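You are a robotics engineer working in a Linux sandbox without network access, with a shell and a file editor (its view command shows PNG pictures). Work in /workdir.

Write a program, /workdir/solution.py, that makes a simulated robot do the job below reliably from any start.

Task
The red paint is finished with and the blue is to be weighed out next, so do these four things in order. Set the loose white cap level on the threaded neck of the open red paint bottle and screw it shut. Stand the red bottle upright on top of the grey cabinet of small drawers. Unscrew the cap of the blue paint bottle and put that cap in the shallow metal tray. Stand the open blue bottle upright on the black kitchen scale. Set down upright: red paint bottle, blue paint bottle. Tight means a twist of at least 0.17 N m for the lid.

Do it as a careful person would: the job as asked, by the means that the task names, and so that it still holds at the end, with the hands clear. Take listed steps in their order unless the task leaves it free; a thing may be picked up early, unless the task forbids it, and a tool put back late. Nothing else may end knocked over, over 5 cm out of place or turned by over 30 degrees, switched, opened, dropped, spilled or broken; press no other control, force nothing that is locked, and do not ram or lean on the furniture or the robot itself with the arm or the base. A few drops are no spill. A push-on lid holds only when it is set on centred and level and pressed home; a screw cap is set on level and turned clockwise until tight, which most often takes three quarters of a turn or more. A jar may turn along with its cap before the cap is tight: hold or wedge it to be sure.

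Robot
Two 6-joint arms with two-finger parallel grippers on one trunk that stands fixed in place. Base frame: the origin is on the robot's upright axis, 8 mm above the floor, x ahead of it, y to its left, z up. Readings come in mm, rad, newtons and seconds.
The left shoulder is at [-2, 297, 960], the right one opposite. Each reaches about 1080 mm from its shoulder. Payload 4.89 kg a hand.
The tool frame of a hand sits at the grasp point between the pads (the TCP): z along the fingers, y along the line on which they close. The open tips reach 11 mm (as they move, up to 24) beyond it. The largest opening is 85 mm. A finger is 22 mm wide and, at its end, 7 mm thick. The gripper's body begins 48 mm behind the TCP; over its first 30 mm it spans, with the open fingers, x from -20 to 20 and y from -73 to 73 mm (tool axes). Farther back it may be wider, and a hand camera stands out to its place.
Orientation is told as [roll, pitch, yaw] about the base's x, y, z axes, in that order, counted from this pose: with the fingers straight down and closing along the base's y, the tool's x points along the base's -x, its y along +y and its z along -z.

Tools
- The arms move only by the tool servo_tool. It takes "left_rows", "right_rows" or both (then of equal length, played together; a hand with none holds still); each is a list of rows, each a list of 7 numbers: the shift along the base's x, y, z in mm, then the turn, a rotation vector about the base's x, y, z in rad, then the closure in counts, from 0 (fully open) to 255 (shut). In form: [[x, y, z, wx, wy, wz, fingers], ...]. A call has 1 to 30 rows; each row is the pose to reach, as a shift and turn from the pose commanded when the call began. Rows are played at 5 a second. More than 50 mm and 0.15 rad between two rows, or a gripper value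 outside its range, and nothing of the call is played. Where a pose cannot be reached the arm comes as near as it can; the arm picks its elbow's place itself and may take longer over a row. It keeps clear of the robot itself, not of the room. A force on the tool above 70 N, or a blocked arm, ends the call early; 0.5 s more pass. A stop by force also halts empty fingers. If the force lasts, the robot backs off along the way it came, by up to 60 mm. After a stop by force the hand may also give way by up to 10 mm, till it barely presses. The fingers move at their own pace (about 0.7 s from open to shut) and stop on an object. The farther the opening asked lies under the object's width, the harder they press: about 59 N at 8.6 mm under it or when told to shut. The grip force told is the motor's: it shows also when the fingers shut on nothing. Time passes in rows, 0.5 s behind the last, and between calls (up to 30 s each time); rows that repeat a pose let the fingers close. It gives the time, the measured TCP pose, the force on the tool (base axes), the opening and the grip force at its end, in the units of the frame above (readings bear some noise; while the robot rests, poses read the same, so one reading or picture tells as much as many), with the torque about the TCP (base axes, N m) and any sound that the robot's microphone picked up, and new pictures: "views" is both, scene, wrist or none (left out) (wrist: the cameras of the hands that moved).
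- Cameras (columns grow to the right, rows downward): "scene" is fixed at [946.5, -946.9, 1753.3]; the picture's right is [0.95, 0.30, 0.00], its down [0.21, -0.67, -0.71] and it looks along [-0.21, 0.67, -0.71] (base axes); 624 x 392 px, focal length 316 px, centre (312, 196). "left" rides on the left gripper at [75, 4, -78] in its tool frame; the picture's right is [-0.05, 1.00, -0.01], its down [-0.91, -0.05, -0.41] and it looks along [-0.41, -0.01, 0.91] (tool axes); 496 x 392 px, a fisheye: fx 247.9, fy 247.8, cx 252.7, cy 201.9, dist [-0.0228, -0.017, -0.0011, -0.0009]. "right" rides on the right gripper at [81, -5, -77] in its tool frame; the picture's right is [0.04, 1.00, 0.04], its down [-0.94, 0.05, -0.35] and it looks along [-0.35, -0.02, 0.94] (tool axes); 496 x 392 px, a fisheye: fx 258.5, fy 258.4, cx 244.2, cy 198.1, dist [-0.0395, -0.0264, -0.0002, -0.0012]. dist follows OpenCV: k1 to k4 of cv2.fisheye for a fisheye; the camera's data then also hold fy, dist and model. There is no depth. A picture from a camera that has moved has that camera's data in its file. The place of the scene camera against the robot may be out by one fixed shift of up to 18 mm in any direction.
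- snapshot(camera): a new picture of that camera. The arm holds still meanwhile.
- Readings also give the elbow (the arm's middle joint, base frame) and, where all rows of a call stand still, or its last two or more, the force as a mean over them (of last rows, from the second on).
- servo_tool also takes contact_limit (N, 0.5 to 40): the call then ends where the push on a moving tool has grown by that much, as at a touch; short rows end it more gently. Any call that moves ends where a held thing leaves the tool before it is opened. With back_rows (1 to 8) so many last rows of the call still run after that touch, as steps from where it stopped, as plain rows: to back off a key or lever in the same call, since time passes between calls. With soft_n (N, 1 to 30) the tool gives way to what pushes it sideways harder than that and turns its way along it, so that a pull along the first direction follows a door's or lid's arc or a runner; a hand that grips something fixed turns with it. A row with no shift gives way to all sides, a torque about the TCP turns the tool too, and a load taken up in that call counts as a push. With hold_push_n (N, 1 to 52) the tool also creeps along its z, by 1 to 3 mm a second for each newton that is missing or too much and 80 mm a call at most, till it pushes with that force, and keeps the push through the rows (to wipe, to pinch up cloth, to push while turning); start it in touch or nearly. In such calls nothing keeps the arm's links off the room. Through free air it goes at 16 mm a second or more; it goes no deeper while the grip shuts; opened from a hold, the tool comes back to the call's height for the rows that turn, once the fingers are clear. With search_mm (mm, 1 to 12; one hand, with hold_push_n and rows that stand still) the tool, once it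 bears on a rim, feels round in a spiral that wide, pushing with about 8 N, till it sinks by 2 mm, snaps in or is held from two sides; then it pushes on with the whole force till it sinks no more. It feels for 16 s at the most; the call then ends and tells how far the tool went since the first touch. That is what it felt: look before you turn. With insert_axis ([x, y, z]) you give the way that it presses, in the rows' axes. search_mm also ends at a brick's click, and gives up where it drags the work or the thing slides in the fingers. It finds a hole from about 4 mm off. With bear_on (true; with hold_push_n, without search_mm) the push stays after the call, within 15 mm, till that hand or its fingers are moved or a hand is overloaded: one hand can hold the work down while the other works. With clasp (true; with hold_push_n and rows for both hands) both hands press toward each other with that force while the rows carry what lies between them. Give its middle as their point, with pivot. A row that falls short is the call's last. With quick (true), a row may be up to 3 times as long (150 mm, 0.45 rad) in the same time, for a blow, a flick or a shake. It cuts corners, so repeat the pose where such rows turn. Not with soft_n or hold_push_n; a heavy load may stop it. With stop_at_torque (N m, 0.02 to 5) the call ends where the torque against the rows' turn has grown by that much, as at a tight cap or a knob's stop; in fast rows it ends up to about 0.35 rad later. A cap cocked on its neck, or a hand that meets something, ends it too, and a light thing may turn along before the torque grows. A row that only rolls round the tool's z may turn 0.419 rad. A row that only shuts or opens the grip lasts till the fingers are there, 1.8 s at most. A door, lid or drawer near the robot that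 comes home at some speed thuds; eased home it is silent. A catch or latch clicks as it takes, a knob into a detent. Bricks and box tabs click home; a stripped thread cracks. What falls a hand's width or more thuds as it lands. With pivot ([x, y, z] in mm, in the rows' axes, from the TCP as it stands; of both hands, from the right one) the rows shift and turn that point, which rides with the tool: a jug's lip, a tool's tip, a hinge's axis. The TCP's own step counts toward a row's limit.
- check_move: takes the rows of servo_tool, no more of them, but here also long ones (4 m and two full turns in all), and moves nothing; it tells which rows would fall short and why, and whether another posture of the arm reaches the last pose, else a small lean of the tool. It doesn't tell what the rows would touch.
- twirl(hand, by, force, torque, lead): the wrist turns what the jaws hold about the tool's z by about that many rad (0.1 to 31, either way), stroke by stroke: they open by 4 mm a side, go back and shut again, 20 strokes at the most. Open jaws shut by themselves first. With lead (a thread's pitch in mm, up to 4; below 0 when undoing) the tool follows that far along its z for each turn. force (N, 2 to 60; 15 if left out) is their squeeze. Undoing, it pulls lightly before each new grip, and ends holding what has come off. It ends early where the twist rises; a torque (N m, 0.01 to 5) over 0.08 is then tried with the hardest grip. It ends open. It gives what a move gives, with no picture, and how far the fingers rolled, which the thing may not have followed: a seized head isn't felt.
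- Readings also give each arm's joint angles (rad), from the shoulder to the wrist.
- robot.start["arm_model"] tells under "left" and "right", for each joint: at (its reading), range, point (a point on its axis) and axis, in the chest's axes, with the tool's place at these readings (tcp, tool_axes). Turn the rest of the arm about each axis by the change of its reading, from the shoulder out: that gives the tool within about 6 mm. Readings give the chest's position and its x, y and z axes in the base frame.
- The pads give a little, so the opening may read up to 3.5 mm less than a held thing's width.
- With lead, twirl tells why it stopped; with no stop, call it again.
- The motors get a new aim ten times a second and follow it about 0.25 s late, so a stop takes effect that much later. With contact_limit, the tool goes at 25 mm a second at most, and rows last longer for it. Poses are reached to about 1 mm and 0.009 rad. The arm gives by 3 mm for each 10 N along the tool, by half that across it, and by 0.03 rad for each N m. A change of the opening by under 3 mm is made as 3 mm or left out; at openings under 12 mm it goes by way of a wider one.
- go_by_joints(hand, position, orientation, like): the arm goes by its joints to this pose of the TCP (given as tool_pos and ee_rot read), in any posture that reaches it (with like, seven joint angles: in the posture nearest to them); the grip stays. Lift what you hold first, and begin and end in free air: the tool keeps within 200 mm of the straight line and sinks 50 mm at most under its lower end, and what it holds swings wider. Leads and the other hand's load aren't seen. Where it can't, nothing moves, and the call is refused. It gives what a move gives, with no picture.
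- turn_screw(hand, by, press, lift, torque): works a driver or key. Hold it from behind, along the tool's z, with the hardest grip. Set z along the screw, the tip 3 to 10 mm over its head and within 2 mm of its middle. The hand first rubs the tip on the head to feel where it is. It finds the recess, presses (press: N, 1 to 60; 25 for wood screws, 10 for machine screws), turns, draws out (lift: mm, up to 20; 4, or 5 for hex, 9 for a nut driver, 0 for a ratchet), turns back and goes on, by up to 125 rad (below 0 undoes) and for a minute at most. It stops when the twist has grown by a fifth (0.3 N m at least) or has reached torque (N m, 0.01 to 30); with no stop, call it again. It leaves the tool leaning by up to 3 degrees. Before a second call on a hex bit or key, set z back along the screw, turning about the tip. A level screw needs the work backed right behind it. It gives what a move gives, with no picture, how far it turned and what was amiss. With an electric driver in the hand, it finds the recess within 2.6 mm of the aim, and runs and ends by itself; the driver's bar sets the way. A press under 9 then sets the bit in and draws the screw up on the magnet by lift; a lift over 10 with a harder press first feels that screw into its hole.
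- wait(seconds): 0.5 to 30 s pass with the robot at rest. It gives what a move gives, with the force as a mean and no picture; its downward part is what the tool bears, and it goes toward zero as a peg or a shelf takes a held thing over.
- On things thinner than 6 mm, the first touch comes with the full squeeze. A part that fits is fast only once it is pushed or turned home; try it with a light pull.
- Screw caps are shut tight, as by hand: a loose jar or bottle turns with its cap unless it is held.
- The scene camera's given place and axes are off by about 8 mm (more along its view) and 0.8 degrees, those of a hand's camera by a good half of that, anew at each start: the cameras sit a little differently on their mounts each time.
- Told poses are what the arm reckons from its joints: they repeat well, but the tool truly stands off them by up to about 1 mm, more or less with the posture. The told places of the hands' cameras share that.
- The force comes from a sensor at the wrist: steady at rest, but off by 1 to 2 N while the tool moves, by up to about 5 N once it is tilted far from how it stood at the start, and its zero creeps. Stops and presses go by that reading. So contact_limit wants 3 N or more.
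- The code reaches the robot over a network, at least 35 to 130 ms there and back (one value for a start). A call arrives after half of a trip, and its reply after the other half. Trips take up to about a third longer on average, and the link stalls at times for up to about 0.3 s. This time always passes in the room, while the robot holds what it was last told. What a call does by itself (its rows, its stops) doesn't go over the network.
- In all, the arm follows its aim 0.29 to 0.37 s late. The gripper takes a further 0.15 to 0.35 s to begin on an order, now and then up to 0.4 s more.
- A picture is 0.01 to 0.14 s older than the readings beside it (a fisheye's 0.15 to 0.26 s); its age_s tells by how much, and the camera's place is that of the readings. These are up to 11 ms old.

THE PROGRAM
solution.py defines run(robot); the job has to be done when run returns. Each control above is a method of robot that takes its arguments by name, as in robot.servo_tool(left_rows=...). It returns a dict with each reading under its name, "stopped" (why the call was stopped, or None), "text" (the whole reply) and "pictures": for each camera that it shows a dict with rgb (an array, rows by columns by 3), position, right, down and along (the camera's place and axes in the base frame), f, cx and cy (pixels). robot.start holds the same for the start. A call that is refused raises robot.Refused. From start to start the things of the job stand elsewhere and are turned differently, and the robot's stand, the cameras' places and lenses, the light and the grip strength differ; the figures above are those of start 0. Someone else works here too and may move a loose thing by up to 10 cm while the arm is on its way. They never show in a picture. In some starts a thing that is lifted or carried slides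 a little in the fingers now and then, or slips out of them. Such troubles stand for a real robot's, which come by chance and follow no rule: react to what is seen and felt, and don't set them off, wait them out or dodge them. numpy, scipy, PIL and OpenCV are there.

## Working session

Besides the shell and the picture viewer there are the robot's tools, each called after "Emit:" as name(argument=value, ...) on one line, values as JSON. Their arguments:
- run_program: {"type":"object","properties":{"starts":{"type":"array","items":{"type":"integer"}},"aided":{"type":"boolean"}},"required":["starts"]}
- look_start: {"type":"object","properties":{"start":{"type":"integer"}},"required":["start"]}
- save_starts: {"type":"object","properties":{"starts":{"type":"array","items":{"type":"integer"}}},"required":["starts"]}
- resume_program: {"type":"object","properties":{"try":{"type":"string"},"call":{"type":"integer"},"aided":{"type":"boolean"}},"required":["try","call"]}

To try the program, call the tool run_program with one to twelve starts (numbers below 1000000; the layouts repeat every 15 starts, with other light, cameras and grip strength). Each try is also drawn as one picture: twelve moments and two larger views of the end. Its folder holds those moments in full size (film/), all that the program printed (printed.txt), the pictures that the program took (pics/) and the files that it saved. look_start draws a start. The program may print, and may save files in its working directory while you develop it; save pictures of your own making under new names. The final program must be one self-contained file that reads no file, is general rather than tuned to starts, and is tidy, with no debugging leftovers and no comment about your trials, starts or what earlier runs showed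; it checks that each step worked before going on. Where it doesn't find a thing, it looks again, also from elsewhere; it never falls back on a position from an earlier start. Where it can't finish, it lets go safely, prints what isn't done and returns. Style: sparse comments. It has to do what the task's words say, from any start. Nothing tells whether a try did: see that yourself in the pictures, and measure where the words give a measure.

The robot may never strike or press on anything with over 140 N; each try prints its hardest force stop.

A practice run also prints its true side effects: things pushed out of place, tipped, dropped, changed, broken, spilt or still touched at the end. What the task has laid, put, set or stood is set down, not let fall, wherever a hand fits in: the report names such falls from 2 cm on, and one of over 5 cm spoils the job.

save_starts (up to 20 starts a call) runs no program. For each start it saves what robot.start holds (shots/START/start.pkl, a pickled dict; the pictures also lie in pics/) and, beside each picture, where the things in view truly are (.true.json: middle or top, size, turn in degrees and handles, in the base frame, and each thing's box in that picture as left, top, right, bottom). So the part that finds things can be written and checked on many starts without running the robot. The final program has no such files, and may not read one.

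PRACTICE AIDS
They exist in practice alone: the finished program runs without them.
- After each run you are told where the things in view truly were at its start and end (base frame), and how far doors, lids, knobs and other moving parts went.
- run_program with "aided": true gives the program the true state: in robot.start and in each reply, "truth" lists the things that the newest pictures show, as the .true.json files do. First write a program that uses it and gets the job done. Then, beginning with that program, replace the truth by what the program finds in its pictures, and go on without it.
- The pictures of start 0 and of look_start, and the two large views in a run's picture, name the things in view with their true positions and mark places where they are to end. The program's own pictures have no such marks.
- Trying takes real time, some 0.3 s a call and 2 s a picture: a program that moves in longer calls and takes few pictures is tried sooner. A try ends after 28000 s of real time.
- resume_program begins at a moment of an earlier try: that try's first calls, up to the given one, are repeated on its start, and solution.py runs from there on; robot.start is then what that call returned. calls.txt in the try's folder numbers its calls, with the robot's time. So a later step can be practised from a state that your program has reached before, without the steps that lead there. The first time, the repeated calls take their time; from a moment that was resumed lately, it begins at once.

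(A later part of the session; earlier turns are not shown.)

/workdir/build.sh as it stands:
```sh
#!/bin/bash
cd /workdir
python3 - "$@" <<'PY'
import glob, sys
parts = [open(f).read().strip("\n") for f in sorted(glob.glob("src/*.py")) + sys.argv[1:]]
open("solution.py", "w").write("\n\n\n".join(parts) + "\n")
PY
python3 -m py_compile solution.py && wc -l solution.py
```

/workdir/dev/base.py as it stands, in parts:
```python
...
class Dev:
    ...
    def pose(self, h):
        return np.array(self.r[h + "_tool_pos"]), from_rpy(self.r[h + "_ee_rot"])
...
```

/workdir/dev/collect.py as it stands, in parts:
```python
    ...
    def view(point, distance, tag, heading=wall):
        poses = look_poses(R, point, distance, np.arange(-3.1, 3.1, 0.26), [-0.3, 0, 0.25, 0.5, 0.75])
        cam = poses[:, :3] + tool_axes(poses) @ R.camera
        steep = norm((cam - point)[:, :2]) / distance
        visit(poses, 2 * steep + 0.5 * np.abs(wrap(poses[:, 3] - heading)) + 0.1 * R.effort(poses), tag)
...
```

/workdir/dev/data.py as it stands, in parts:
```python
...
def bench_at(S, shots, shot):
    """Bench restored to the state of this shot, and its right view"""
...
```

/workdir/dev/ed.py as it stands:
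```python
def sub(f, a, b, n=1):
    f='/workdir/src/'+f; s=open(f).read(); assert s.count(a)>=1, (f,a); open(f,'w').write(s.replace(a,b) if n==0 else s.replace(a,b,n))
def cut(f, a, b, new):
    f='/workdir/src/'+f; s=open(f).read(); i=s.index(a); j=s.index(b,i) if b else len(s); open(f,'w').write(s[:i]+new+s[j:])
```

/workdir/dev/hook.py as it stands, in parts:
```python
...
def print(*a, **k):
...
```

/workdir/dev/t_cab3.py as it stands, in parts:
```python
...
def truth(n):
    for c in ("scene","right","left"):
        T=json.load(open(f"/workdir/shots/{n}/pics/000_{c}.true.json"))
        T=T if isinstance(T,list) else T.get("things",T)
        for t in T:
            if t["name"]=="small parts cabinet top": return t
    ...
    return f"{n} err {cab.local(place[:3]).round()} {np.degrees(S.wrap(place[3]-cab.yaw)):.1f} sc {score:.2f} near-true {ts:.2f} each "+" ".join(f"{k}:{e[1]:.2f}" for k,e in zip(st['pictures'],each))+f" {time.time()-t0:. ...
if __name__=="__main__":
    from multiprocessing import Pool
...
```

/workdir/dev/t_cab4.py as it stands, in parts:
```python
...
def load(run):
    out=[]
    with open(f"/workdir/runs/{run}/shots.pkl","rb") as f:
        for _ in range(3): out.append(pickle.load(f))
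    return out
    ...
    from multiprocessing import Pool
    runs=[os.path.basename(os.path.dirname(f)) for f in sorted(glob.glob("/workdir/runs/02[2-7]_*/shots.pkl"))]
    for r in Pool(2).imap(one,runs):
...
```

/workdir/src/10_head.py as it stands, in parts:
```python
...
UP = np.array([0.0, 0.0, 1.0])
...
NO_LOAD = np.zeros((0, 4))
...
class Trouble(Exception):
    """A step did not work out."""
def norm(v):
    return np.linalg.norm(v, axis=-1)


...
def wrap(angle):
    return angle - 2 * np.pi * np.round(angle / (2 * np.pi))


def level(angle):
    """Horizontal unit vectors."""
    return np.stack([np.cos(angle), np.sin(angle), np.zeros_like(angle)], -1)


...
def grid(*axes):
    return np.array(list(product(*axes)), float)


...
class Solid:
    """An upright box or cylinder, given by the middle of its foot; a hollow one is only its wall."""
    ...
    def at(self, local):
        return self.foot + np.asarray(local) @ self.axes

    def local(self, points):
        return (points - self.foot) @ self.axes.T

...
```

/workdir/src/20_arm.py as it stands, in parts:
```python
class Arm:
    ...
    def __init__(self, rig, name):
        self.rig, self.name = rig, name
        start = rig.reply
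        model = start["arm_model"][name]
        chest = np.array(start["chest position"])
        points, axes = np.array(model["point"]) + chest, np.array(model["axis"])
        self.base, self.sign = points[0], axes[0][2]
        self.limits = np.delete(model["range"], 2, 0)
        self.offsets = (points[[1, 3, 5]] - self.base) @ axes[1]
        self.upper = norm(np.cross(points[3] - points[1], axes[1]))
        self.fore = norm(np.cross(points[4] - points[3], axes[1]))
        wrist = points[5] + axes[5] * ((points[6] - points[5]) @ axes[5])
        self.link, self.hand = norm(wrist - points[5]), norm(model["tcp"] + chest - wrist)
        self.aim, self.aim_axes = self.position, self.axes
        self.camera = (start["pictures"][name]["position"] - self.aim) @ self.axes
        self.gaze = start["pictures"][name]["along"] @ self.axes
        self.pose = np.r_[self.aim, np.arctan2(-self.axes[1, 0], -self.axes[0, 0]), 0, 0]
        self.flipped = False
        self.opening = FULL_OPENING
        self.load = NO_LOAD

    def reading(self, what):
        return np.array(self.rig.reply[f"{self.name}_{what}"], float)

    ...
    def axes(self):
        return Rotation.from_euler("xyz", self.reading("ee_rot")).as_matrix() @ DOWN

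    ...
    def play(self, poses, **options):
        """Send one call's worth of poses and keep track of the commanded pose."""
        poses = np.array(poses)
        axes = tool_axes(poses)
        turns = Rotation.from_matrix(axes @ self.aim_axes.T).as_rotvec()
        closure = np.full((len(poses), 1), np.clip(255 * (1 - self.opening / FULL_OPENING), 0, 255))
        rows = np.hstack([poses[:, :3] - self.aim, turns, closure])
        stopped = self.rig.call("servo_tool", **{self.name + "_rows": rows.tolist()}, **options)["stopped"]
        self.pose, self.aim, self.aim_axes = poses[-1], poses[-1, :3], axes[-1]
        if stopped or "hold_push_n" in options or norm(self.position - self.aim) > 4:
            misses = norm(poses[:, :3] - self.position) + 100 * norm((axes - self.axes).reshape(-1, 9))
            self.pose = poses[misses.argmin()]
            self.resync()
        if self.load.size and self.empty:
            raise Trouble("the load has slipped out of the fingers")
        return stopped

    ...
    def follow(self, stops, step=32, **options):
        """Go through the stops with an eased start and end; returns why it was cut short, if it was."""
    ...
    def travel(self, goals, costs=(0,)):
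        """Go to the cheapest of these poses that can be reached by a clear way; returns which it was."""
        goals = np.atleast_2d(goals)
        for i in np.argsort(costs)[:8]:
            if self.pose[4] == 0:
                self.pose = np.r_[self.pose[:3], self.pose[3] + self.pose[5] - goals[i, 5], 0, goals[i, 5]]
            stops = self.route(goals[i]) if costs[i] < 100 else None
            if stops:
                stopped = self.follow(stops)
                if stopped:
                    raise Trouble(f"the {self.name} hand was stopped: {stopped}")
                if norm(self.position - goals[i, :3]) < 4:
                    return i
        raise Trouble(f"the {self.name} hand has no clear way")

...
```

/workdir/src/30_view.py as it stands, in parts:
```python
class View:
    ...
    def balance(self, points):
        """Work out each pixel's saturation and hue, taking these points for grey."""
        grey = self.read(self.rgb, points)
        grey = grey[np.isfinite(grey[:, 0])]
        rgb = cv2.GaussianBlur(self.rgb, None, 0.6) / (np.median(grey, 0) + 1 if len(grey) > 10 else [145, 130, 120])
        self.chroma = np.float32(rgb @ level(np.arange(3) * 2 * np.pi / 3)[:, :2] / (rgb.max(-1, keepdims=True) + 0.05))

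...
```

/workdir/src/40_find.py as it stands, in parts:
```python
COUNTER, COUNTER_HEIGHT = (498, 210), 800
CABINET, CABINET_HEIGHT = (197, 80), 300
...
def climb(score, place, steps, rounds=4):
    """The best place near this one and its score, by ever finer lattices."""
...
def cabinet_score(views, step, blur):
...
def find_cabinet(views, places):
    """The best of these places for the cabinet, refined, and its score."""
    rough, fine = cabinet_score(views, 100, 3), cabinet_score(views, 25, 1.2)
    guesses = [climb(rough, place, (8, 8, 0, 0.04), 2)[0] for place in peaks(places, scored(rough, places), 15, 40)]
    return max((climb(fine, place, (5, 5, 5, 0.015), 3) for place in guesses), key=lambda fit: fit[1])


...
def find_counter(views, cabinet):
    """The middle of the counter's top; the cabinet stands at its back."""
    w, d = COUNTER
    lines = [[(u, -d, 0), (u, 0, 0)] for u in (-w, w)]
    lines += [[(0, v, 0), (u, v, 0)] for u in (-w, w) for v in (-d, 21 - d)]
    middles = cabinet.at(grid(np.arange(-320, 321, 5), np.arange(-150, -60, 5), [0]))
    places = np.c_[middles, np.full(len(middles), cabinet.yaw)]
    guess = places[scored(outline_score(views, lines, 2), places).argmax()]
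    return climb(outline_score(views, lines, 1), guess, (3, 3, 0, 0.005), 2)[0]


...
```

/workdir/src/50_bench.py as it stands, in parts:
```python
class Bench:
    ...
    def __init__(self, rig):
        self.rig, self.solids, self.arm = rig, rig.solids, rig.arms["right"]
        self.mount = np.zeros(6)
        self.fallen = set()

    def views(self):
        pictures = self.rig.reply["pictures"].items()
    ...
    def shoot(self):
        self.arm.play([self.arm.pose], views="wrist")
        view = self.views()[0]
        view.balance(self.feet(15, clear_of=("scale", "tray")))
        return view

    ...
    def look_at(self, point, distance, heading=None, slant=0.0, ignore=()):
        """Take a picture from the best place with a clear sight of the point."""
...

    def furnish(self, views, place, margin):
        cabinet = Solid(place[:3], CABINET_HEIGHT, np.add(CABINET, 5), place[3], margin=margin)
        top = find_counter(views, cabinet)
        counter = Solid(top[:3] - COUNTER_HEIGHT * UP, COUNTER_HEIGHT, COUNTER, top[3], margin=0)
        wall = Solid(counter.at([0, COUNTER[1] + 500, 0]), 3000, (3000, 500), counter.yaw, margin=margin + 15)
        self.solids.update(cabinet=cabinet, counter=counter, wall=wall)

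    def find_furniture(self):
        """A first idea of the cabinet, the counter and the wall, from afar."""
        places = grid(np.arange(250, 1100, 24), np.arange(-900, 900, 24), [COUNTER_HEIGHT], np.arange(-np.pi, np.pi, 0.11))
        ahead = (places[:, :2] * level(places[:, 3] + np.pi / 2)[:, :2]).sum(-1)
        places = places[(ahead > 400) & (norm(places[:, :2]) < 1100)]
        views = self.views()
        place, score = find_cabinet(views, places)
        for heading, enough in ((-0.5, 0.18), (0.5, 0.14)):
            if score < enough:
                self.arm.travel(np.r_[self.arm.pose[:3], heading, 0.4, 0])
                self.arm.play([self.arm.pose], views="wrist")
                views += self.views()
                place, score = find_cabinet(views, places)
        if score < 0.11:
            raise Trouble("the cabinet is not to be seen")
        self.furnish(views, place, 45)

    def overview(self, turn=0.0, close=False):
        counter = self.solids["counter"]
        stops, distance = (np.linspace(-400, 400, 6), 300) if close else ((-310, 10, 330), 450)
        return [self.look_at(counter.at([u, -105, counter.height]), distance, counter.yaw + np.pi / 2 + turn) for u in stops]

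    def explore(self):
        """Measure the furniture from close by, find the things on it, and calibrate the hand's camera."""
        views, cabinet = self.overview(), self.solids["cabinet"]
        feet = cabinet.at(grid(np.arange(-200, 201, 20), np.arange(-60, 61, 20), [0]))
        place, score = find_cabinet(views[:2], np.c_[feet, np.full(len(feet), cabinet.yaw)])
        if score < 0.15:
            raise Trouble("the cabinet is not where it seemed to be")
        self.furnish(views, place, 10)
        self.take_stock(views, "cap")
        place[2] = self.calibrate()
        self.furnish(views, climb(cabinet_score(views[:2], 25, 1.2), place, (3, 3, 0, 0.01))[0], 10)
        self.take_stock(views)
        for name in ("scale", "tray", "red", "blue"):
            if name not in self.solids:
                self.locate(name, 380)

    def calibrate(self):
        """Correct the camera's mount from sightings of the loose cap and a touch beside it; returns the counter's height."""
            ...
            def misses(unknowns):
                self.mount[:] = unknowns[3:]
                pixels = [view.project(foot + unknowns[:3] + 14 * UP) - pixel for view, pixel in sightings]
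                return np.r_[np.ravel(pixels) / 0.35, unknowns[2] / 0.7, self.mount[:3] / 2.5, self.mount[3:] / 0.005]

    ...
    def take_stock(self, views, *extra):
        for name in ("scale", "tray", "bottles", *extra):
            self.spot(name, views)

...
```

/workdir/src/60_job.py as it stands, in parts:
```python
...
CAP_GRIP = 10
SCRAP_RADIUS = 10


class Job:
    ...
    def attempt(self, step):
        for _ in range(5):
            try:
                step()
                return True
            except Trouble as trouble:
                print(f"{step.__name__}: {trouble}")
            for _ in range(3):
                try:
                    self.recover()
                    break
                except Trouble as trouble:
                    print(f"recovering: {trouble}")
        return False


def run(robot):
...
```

View /workdir/tmp/m.png

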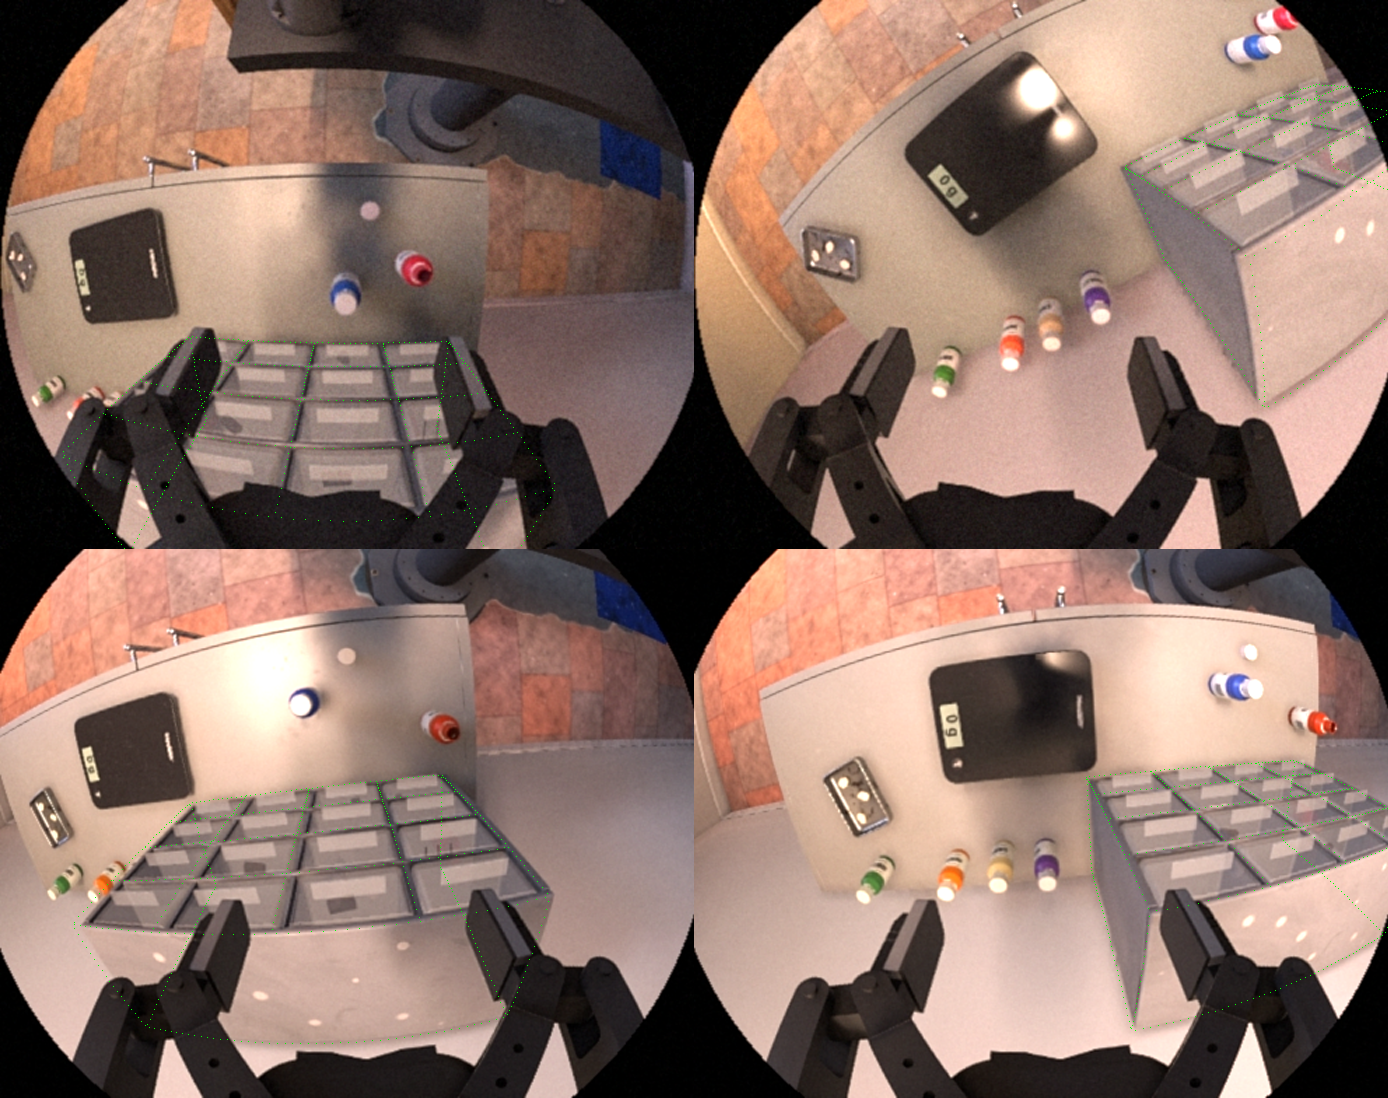

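```bash
cd /workdir && cat runs/*/log.txt | grep -o "STOP .*" | sed 's/[0-9.]\+/N/g' | cut -c1-150 | sort | uniq -c | sort -rn | head -12; grep JUMP runs/027*/log.txt | head; grep -c "" runs/027*/log.txt | head -3; grep -h "SHORT\|REFUSED" runs/027_start{49,50,51,53,54,55,56,57,58}/log.txt | head; grep -c hold_push runs/027*/log.txt
```

```text
    432 STOP touch
     38 STOP the twist at the wrist rose to the torque asked for
     36 STOP it has come off its thread and is still held
     22 STOP stopped in row N (right hand): it sank and bears again, or is held from two sides; the commanded pose is now the measured one
     10 STOP stopped in row N (right hand): the force on the tool changed by as much as was asked; the commanded pose now lies on the row's line, as far along
      4 STOP stopped in row N (right hand): the held thing left the tool; the commanded pose is now the measured one
      4 STOP stopped in row N (right hand): the force on the tool passed its limit at N N (the readings are from after the stop); the commanded pose is now th
      1 STOP stopped in row N (left hand): the force on the tool changed by as much as was asked; the commanded pose now lies on the row's line, as far along 
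runs/027_start49/log.txt:206
runs/027_start50/log.txt:230
runs/027_start51/log.txt:204
    SHORT [ 380.3    0.4 1033.5] [0.86, 0.05, 0.0, 1.95, -0.06, -2.0, 0.21] [-0.   1.1  2.8]
    SHORT [ 310.6   55.8 1008.6] [0.67, -0.26, 0.0, 2.29, 0.04, -1.58, 0.01] [0.  1.2 2.5]
runs/027_start49/log.txt:0
runs/027_start50/log.txt:1
runs/027_start51/log.txt:0
runs/027_start52/log.txt:0
runs/027_start53/log.txt:1
runs/027_start54/log.txt:1
runs/027_start55/log.txt:0
runs/027_start56/log.txt:1
runs/027_start57/log.txt:1
runs/027_start58/log.txt:1
```

```bash
cd /workdir && cat dev/sim.py | head -120
```

```text
"""Kinematic stand-in for planning tests: perception by truth, contacts by known heights."""
import sys, time, traceback, io, contextlib
from data import *
from scipy.spatial.transform import Rotation
S=load_src(); UP=S.UP; norm=S.norm
D=datasets(); import os; SLIP=os.environ.get("SLIP")
class World:
    class Refused(Exception): pass
    def __init__(self,n,seed):
        d=D[n]; T=d["truth"]; self.start=dict(d["start"]); self.rows=0; self.calls=0; self.carry=[]; self.mingap=(99,)
        rng=np.random.default_rng(seed); self.rng=rng
        cab=true_cab(S,T); self.z=z=cab.foot[2]; self.cab=cab
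        c=lambda k: np.r_[T[k]["centre"][:2],z]
        self.th={}
        for k in T:
            if k.endswith("paint bottle"):
                self.th[k.split()[0]]=S.Round(c(k),102,radius=18,colour=1+0j,capped=not k.startswith("red"))
        if "violet" not in self.th and n in(0,3,4,8,14,11,6): pass
        self.th["cap"]=S.Round.posed(S.CAP,c("lid0"),UP,margin=3)
        self.th["scale"]=S.Solid(c("kitchen scale"),18,S.SCALE,np.radians(T["kitchen scale"]["yaw"]))
        self.th["tray"]=S.Solid(c("scrap tray"),22,S.TRAY,np.radians(T["scrap tray"]["yaw"]),margin=3,hollow=True)
        first,vs=views_of(S,d); views=[v for tag,v in vs if tag.startswith("survey")]
        top=S.find_counter(views,cab)
        self.counter=S.Solid(top[:3]-800*UP,800,S.COUNTER,top[3],margin=0)
        self.moved=None; self.slip=SLIP
        if seed:
            for name in ("red","blue","cap"):
                self.shove(name,30,0)
            self.moved=["red","blue","cap","tray","scale"][seed%5]; self.shove(self.moved,100,50)
    def shove(self,name,hi,lo):
        s=self.th[name]; r=s.radius or max(s.half)
        for _ in range(200):
            f=s.foot+self.rng.uniform(lo,hi)*S.level(self.rng.uniform(0,7))
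            pts=f[None] if s.radius else S.replace(s,foot=f).at(S.grid([-s.half[0],0,s.half[0]],[-s.half[1],0,s.half[1]],[0]))
            if self.counter.outside(pts).max()<-s.radius-15 and all(o.outside(pts).min()>s.radius+15 and S.replace(s,foot=f).outside(o.foot)>o.radius+15 for k,o in [*self.th.items(),("c",self.cab)] if k!=name):
                s.foot=f; return
    def topple(self,name,at):
        old=self.th[name]; shape=S.CAP if name=="cap" else S.CAPPED_BOTTLE if old.capped else S.BOTTLE
        for i in range(900):
            up=S.level(self.rng.uniform(0,7)); mid=np.r_[at[:2]+self.rng.normal(0,30+i/3,2),self.z+old.radius]
            new=S.Round.posed(shape,mid-shape[-1][2]/2*up,up,capped=old.capped,colour=old.colour,margin=old.margin)
            pts=mid+np.outer([-1,0,1],up)*new.half[0]
            if self.counter.outside(pts).max()<-25 and all(o.outside(pts).min()>old.radius for k,o in [*self.th.items(),("c",self.cab)] if k!=name):
                self.th[name]=new; return
        raise RuntimeError
    def set(self,arm,pose,opening=None):
        q,sp=arm.solve(pose[None]); n=arm.name
        r={n+"_tool_pos":pose[:3].tolist(),n+"_ee_rot":Rotation.from_matrix(S.tool_axes(pose)@S.DOWN).as_euler("xyz").tolist(),n+"_joint angles":np.insert(q[0],2,0).tolist()}
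        arm.rig.reply={**arm.rig.reply,**r}
        arm.pose,arm.aim,arm.aim_axes=pose.copy(),pose[:3].copy(),S.tool_axes(pose)
W=None
def near(arm):
    for k,s in W.th.items():
        if s.radius and s.distance(arm.position)<(14 if k=="cap" else 0) and (k!="cap" or arm.name=="right"): return k
        if s.radius and s.up[2]==0 and s.distance(arm.position)<12: return k
        if s.radius and s.capped and norm((s.foot-arm.position)[:2])<6 and 90<arm.position[2]-s.foot[2]<118: return k
def play(self,poses,**o):
    poses=np.array(poses); W.rows+=len(poses); W.calls+=1
    q,sp=self.solve(poses)
    if sp.min()<-0.04: print("   LIMIT",self.name,round(sp.min(),2),[f.name for f in traceback.extract_stack()[-5:-1]])
    if len(poses)>1 and np.abs(np.diff(q,axis=0)).max()>1: print("   JUMP",self.name,[f.name for f in traceback.extract_stack()[-5:-1]])
    c=self.rig.carried if self.name=="right" else None
    if c: W.carry.append((len(poses),poses[:,2].max()-W.z,W.counter.outside(poses[:,:3]).max()))
    W.set(self,poses[-1]); k=near(self); w=self.opening
    if k: w=max(w,34.5 if k!="cap" and self.position[2]-W.th[k].foot[2]<90 else 23.6)
    if c: w=max(self.opening,23.6 if c=="cap" else 34.5)
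    if c and W.slip==c and len(poses)>6:
        W.slip=None; w=self.opening; W.topple(c,self.position)
    self.rig.reply.update({self.name+"_grip_width":w,self.name+"_finger_force":20.*(w>self.opening)})
    if c and self.empty: raise S.Trouble("slip")
_release=S.Carrier.release
def release(self,foot,spare=18):
    k=self.rig.carried; _release(self,foot,spare); t=self.solids[k]; old=W.th[k]
    shape=S.CAP if k=="cap" else S.CAPPED_BOTTLE if old.capped else S.BOTTLE
    up=t.up/norm(t.up)
    if abs(up[2])>0.9: W.th[k]=S.Round.posed(shape,foot.copy(),np.sign(up[2])*UP,capped=old.capped,colour=old.colour,margin=old.margin)
    else:
        up=up*[1,1,0]; up/=norm(up); W.th[k]=S.Round.posed(shape,foot+old.radius*UP-shape[-1][2]/2*up,up,capped=old.capped,colour=old.colour,margin=old.margin)
S.Carrier.release=release
def feel(self,shift,force=4):
    who=traceback.extract_stack()[-2].name; goal=S.shifted(self.pose,shift); z=None
    if who=="touch":
        b=min((s for k,s in W.th.items() if isinstance(s,S.Round) and k!="cap"),key=lambda s:norm((s.foot-self.position)[:2]))
        z=b.foot[2]+99.7+3.7*b.capped+23.5 if norm((b.foot-self.position)[:2])<10 else W.z+23.5
    if who=="seat_cap": z=W.z+99.7+15.2
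    if who=="put": z=self.pose[2]-25
    if who=="lay_in_tray": z=self.pose[2]-44
    if z is not None: assert goal[2]<z<self.pose[2],(who,goal[2],z,self.pose[2]); goal[2]=z
    play(self,np.linspace(self.pose,goal,10)[1:]); return z is not None
def flip_to(self,pose): self.flipped=True; W.set(self,pose)
def twirl(self,by,torque):
    arm=self.worker; k=min(("red","blue"),key=lambda k:norm((W.th[k].foot-arm.position)[:2]))
    W.th[k].capped=by>0
    hs=S.poses_at(arm.pose[:3],S.grid(S.HEADINGS,[0],[0])); ok=arm.solve(hs)[1]>0
    W.set(arm,hs[W.rng.choice(np.nonzero(ok)[0])])
    if by>0: W.th.pop("cap",None); return "rose to the torque"
    W.th["cap"]=S.Round.posed(S.CAP,W.th[k].foot+88*UP,UP,margin=3); return "come off"
def spot(self,name,views,middle=None):
    names=[k for k,s in W.th.items() if isinstance(s,S.Round) and k not in ("cap",self.rig.carried)] if name not in("scale","tray","cap") else [name]
    for k in names:
        if k in W.th: self.solids[k]=S.replace(W.th[k])
    return name in W.th
def furnish(self,margin):
    c=W.counter
    self.solids.update(cabinet=S.Solid(W.cab.foot,300,np.add(S.CABINET,5),W.cab.yaw,margin=margin),counter=c,wall=S.Solid(c.at([0,S.COUNTER[1]+500,0]),3000,(3000,500),c.yaw,margin=margin+15))
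def explore(self):
    self.overview(); furnish(self,10); self.take_stock([], "cap")
    spots = self.free_spots("cap"); self.touch(spots[self.solids["cap"].outside(spots) > 35][:5], 35)
    for turn, slant, distance in ((-1.4, 0, 280), (0, 0.7, 250), (1.4, 0, 280), (0.3, 0.3, 220)):
        self.locate("cap", distance, W.counter.yaw+np.pi/2 + turn, slant)
S.Arm.play,S.Arm.feel,S.Arm.flip_to,S.Job.twirl=play,feel,flip_to,twirl
S.Bench.spot,S.Bench.explore=spot,explore
S.Bench.find_furniture=lambda self:furnish(self,45)
S.Bench.shoot=lambda self:"view"
S.find_scraps=lambda views,tray:tray.at([[-33,-12,8],[35,-15,8],[1,13,8]])
S.drift=lambda *a:np.zeros(3)
S.find_fallen_cap=lambda v,s,t,known:S.replace(W.th['cap'],quality=1) if W.th['tray'].outside(W.th['cap'].foot)<0 else None
exec(open("/workdir/dev/sim_patch.py").read())
def one(a):
    global W
```

```bash
cd /workdir && python3 - <<'E'
import sys; sys.path.insert(0,'dev')
from ed import *
sub('50_bench.py','''        self.fallen = set()
''','''        self.fallen = set()
        self.far_views = self.views()
''')
cut('50_bench.py','    def furnish(','    def overview(','''    def furnish(self, views, place, margin):
        cabinet = Solid(place[:3], CABINET_HEIGHT, np.add(CABINET, 5), place[3], margin=margin)
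        top = find_counter(views, cabinet)
        counter = Solid(top[:3] - COUNTER_HEIGHT * UP, COUNTER_HEIGHT, COUNTER, top[3], margin=0)
        wall = Solid(counter.at([0, COUNTER[1] + 500, 0]), 3000, (3000, 500), counter.yaw, margin=margin + 15)
        self.solids.update(cabinet=cabinet, counter=counter, wall=wall)

    @staticmethod
    def cabinet_in(views, places, look_again):
        """The cabinet's place; adds views from other sides while it is in doubt."""
        for turn, enough in ((0, 0.18), (-0.5, 0.14), (0.5, 0.11)):
            if turn:
                views.append(look_again(turn))
            place, score = find_cabinet(views, places)
            if score > enough:
                return place
        raise Trouble("the cabinet is not to be seen")

    def find_furniture(self):
        """A first idea of the cabinet, the counter and the wall, from afar."""
        def look_again(heading):
            self.arm.travel(np.r_[self.arm.pose[:3], heading, 0.4, 0])
            return self.shoot()

        places = grid(np.arange(250, 1100, 24), np.arange(-900, 900, 24), [COUNTER_HEIGHT], np.arange(-np.pi, np.pi, 0.11))
        ahead = (places[:, :2] * level(places[:, 3] + np.pi / 2)[:, :2]).sum(-1)
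        places = places[(ahead > 400) & (norm(places[:, :2]) < 1100)]
        self.furnish(self.far_views, self.cabinet_in(self.far_views, places, look_again), 45)

''')
cut('50_bench.py','''        views, cabinet = self.overview(), self.solids["cabinet"]''','''        self.take_stock(views)
        for name in ("scale"''','''        def look_again(turn):
            return self.look_at(cabinet.at([0, -CABINET[1], 60]), 480, cabinet.yaw + np.pi / 2 + turn, 0.5, ("cabinet",))

        views, cabinet = self.overview(), self.solids["cabinet"]
        nearest = sorted(views, key=lambda view: norm(view.position - cabinet.foot))[:2]
        feet = cabinet.at(grid(np.arange(-200, 201, 20), np.arange(-60, 61, 20), [0]))
        place = self.cabinet_in(nearest, np.c_[feet, np.full(len(feet), cabinet.yaw)], look_again)
        self.furnish(views, place, 10)
        self.take_stock(views, "cap")
        place[2] = self.calibrate()
        self.furnish(views, climb(cabinet_score(nearest, 25, 1.2), place, (3, 3, 0, 0.01))[0], 10)
''')
sub('50_bench.py','''        view.balance(self.feet(15, clear_of=("scale", "tray")))
''','''        if "counter" in self.solids:
            view.balance(self.feet(15, clear_of=("scale", "tray")))
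''')
sub('40_find.py','''    middles = cabinet.at(grid(np.arange(-320, 321, 5), np.arange(-150, -60, 5), [0]))
    places = np.c_[middles, np.full(len(middles), cabinet.yaw)]
''','''    middles = grid(np.arange(-320, 321, 5), np.arange(-140, -104, 5), [0])
    yaws = cabinet.yaw + np.linspace(-0.045, 0.045, 7)
    places = np.vstack([np.c_[replace(cabinet, yaw=yaw).at(middles), np.full(len(middles), yaw)] for yaw in yaws])
''')
sub('20_arm.py','''        self.load = NO_LOAD

''','''        self.load = NO_LOAD
        self.trail, self.care = [], {}

''')
sub('20_arm.py','''        self.pose, self.aim, self.aim_axes = poses[-1], poses[-1, :3], axes[-1]
        if stopped or''','''        start = self.pose
        self.pose, self.aim, self.aim_axes = poses[-1], poses[-1, :3], axes[-1]
        if stopped or''')
sub('20_arm.py','''            self.pose = poses[misses.argmin()]
''','''            self.pose, self.trail = poses[misses.argmin()], [start, *poses[:misses.argmin()]]
''')
sub('20_arm.py','''        if self.load.size and self.empty:
''','''        if self.load.size and (self.empty or "left the tool" in str(stopped)):
''')
sub('20_arm.py','''                stopped = self.follow(stops)
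                if stopped:
                    raise''','''                stopped = self.follow(stops, **self.care)
                if stopped:
                    self.shy_away()
                    raise''')
sub('20_arm.py','''    def feel(self''','''    def shy_away(self):
        """After a knock: go back a little, keep off that place, and move gently from now on."""
        place, self.care = self.position, {"contact_limit": 15}
        self.follow(self.trail[:-4:-1], 12)
        self.rig.solids[f"knock {len(self.rig.solids)}"] = Solid(place - 10 * UP, 20, radius=10, margin=0)

    def feel(self''')
sub('60_job.py','''            except Trouble as trouble:
                print(f"{step''','''            except FAULTS as trouble:
                print(f"{step''')
sub('60_job.py','''                except Trouble as trouble:
                    print(f"recov''','''                except FAULTS as trouble:
                    print(f"recov''')
sub('60_job.py','''SCRAP_RADIUS = 10
''','''SCRAP_RADIUS = 10
FAULTS = (Trouble, ArithmeticError, LookupError, ValueError)
''')
E
cd dev && cat > t_cab5.py <<'E'
from data import *
import t_cab3, t_cab4, time, sys, os
S=t_cab3.S
def one(run):
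    n=int(run.split("start")[1])
    shots=t_cab4.load(run)
    if "explore" not in shots[0]["where"]: return None
    t=t_cab3.truth(n); cab=S.Solid(np.array(t["top"])-300*S.UP,300,(200,80),np.radians(t["yaw"]))
    views=[bench_at(S,shots,s)[1] for s in shots]; b=bench_at(S,shots,shots[0])[0]
    c=b.solids["cabinet"]
    def wall():
        k=b.solids["counter"]; return f"{cab.local(k.foot)[:2].round()} {np.degrees(S.wrap(k.yaw-cab.yaw)):4.1f} wall {cab.local(k.at([[-500,210,0],[500,210,0]]))[:,1].round()}"
    old=wall(); t0=time.time(); b.furnish(b.far_views,np.r_[c.foot,c.yaw],45); far=wall(); t0=time.time()-t0
    feet = c.at(S.grid(np.arange(-200, 201, 20), np.arange(-60, 61, 20), [0]))
    place, score = S.find_cabinet(views[:2], np.c_[feet, np.full(len(feet), c.yaw)])
    b.furnish(views,place,10)
    return f"{n} old {old} | far {far} | near {wall()} {t0:.0f}s"
if __name__=="__main__":
    from multiprocessing import Pool
    runs=[os.path.basename(os.path.dirname(f)) for f in sorted(glob.glob("/workdir/runs/02[2-7]_*/shots.pkl"))]
    for r in Pool(2).imap(one,runs):
        if r: print(r.replace(". "," ").replace(".]","]"),flush=True)
E
export OMP_NUM_THREADS=1; python3 t_cab5.py 2>&1 | tr -s ' ' | tail -40
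```

```text
22 old [ 253 -127] -0.6 wall [89 78] | far [ 253 -127] -0.6 wall [89 78] | near [ 246 -129] 0.0 wall [81 81] 0s
23 old [ 249 -128] -0.7 wall [88 76] | far [ 249 -128] -0.7 wall [88 76] | near [ 248 -127] -0.2 wall [85 81] 0s
25 old [ 251 -124] 0.3 wall [84 88] | far [ 251 -124] 0.3 wall [84 88] | near [ 248 -122] 0.5 wall [84 92] 0s
26 old [ 251 -119] -0.4 wall [95 88] | far [ 250 -118] -0.4 wall [95 89] | near [ 252 -119] -0.1 wall [92 90] 0s
27 old [ 245 -119] -0.1 wall [92 89] | far [ 245 -119] -0.1 wall [92 89] | near [ 240 -120] 0.9 wall [82 97] 0s
30 old [ 253 -120] 0.4 wall [87 94] | far [ 253 -120] 0.4 wall [86 94] | near [ 255 -123] 0.1 wall [87 88] 0s
31 old [ 250 -106] 2.1 wall [ 85 122] | far [ 250 -106] 2.1 wall [ 85 122] | near [ 236 -127] 0.5 wall [78 87] 0s
33 old [ 240 -133] 0.6 wall [72 82] | far [ 240 -134] 0.7 wall [70 83] | near [ 249 -135] -0.2 wall [77 73] 0s
34 old [ 234 -124] -0.7 wall [92 80] | far [ 234 -124] -0.7 wall [92 80] | near [ 243 -119] -0.2 wall [93 89] 0s
35 old [ 251 -120] 0.4 wall [87 94] | far [ 251 -120] 0.4 wall [87 94] | near [ 249 -126] 0.0 wall [84 85] 0s
36 old [ 241 -122] 0.9 wall [80 96] | far [ 244 -130] -0.4 wall [83 77] | near [ 246 -122] 0.6 wall [83 93] 0s
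39 old [ 246 -120] 0.2 wall [88 92] | far [ 246 -120] 0.2 wall [88 92] | near [ 248 -123] 0.1 wall [87 88] 0s
41 old [ 254 -129] -0.1 wall [82 80] | far [ 250 -120] 1.4 wall [ 78 102] | near [ 254 -121] 0.4 wall [85 92] 0s
42 old [ 246 -121] 0.4 wall [86 93] | far [ 246 -119] 1.0 wall [82 99] | near [ 249 -121] 0.6 wall [84 94] 0s
43 old [ 249 -118] 0.5 wall [88 96] | far [ 249 -117] 0.5 wall [89 97] | near [ 246 -116] 0.5 wall [90 99] 0s
44 old [ 246 -117] 0.8 wall [ 86 100] | far [ 246 -116] 0.8 wall [ 86 101] | near [ 249 -117] 0.3 wall [90 96] 0s
45 old [ 249 -121] 0.0 wall [89 89] | far [ 249 -121] 0.0 wall [89 89] | near [ 252 -116] 0.5 wall [90 99] 0s
46 old [ 241 -127] -0.2 wall [85 81] | far [ 241 -127] -0.2 wall [85 82] | near [ 230 -128] 0.4 wall [78 86] 0s
47 old [ 245 -124] 0.3 wall [84 88] | far [ 245 -124] 0.3 wall [84 88] | near [ 248 -123] 0.4 wall [84 91] 0s
48 old [ 245 -138] 0.0 wall [72 72] | far [ 245 -138] 0.0 wall [72 72] | near [ 250 -132] -0.4 wall [82 74] 0s
49 old [ 240 -131] -0.7 wall [85 73] | far [ 240 -131] -0.7 wall [85 73] | near [ 249 -118] -0.4 wall [96 88] 0s
50 old [ 275 -131] -0.8 wall [86 72] | far [ 275 -131] -0.8 wall [86 72] | near [ 255 -127] -0.5 wall [88 78] 0s
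51 old [ 242 -123] -0.1 wall [88 86] | far [ 242 -123] -0.1 wall [88 86] | near [ 244 -126] 0.1 wall [82 85] 0s
52 old [254 -81] -0.9 wall [137 121] | far [ 252 -119] 0.2 wall [89 93] | near [ 253 -122] 0.2 wall [87 90] 0s
53 old [ 218 -127] 0.1 wall [83 84] | far [ 220 -127] 0.1 wall [83 84] | near [ 256 -123] 0.3 wall [85 90] 0s
54 old [ 257 -117] -0.1 wall [93 92] | far [ 257 -118] 0.1 wall [91 93] | near [ 246 -122] 0.2 wall [86 90] 0s
55 old [ 245 -120] 0.7 wall [84 96] | far [ 245 -120] 0.7 wall [84 96] | near [ 243 -117] 0.8 wall [ 87 100] 0s
56 old [ 243 -123] 0.1 wall [86 89] | far [ 243 -123] 0.1 wall [86 89] | near [ 247 -123] 0.2 wall [85 89] 0s
57 old [ 245 -110] 0.8 wall [ 93 107] | far [ 245 -111] 0.8 wall [ 92 106] | near [ 248 -126] 0.7 wall [77 90] 0s
58 old [ 249 -123] 0.5 wall [83 91] | far [ 249 -123] 0.5 wall [83 91] | near [ 245 -125] 0.7 wall [79 91] 0s
```

```bash
cd /workdir; cd dev; export OMP_NUM_THREADS=1; python3 sim.py all 0 2>&1 | tail -15 | cut -c1-120; cd ..; ./build.sh dev/hook.py
```

```text
14 of 14 clean
1775 solution.py
```

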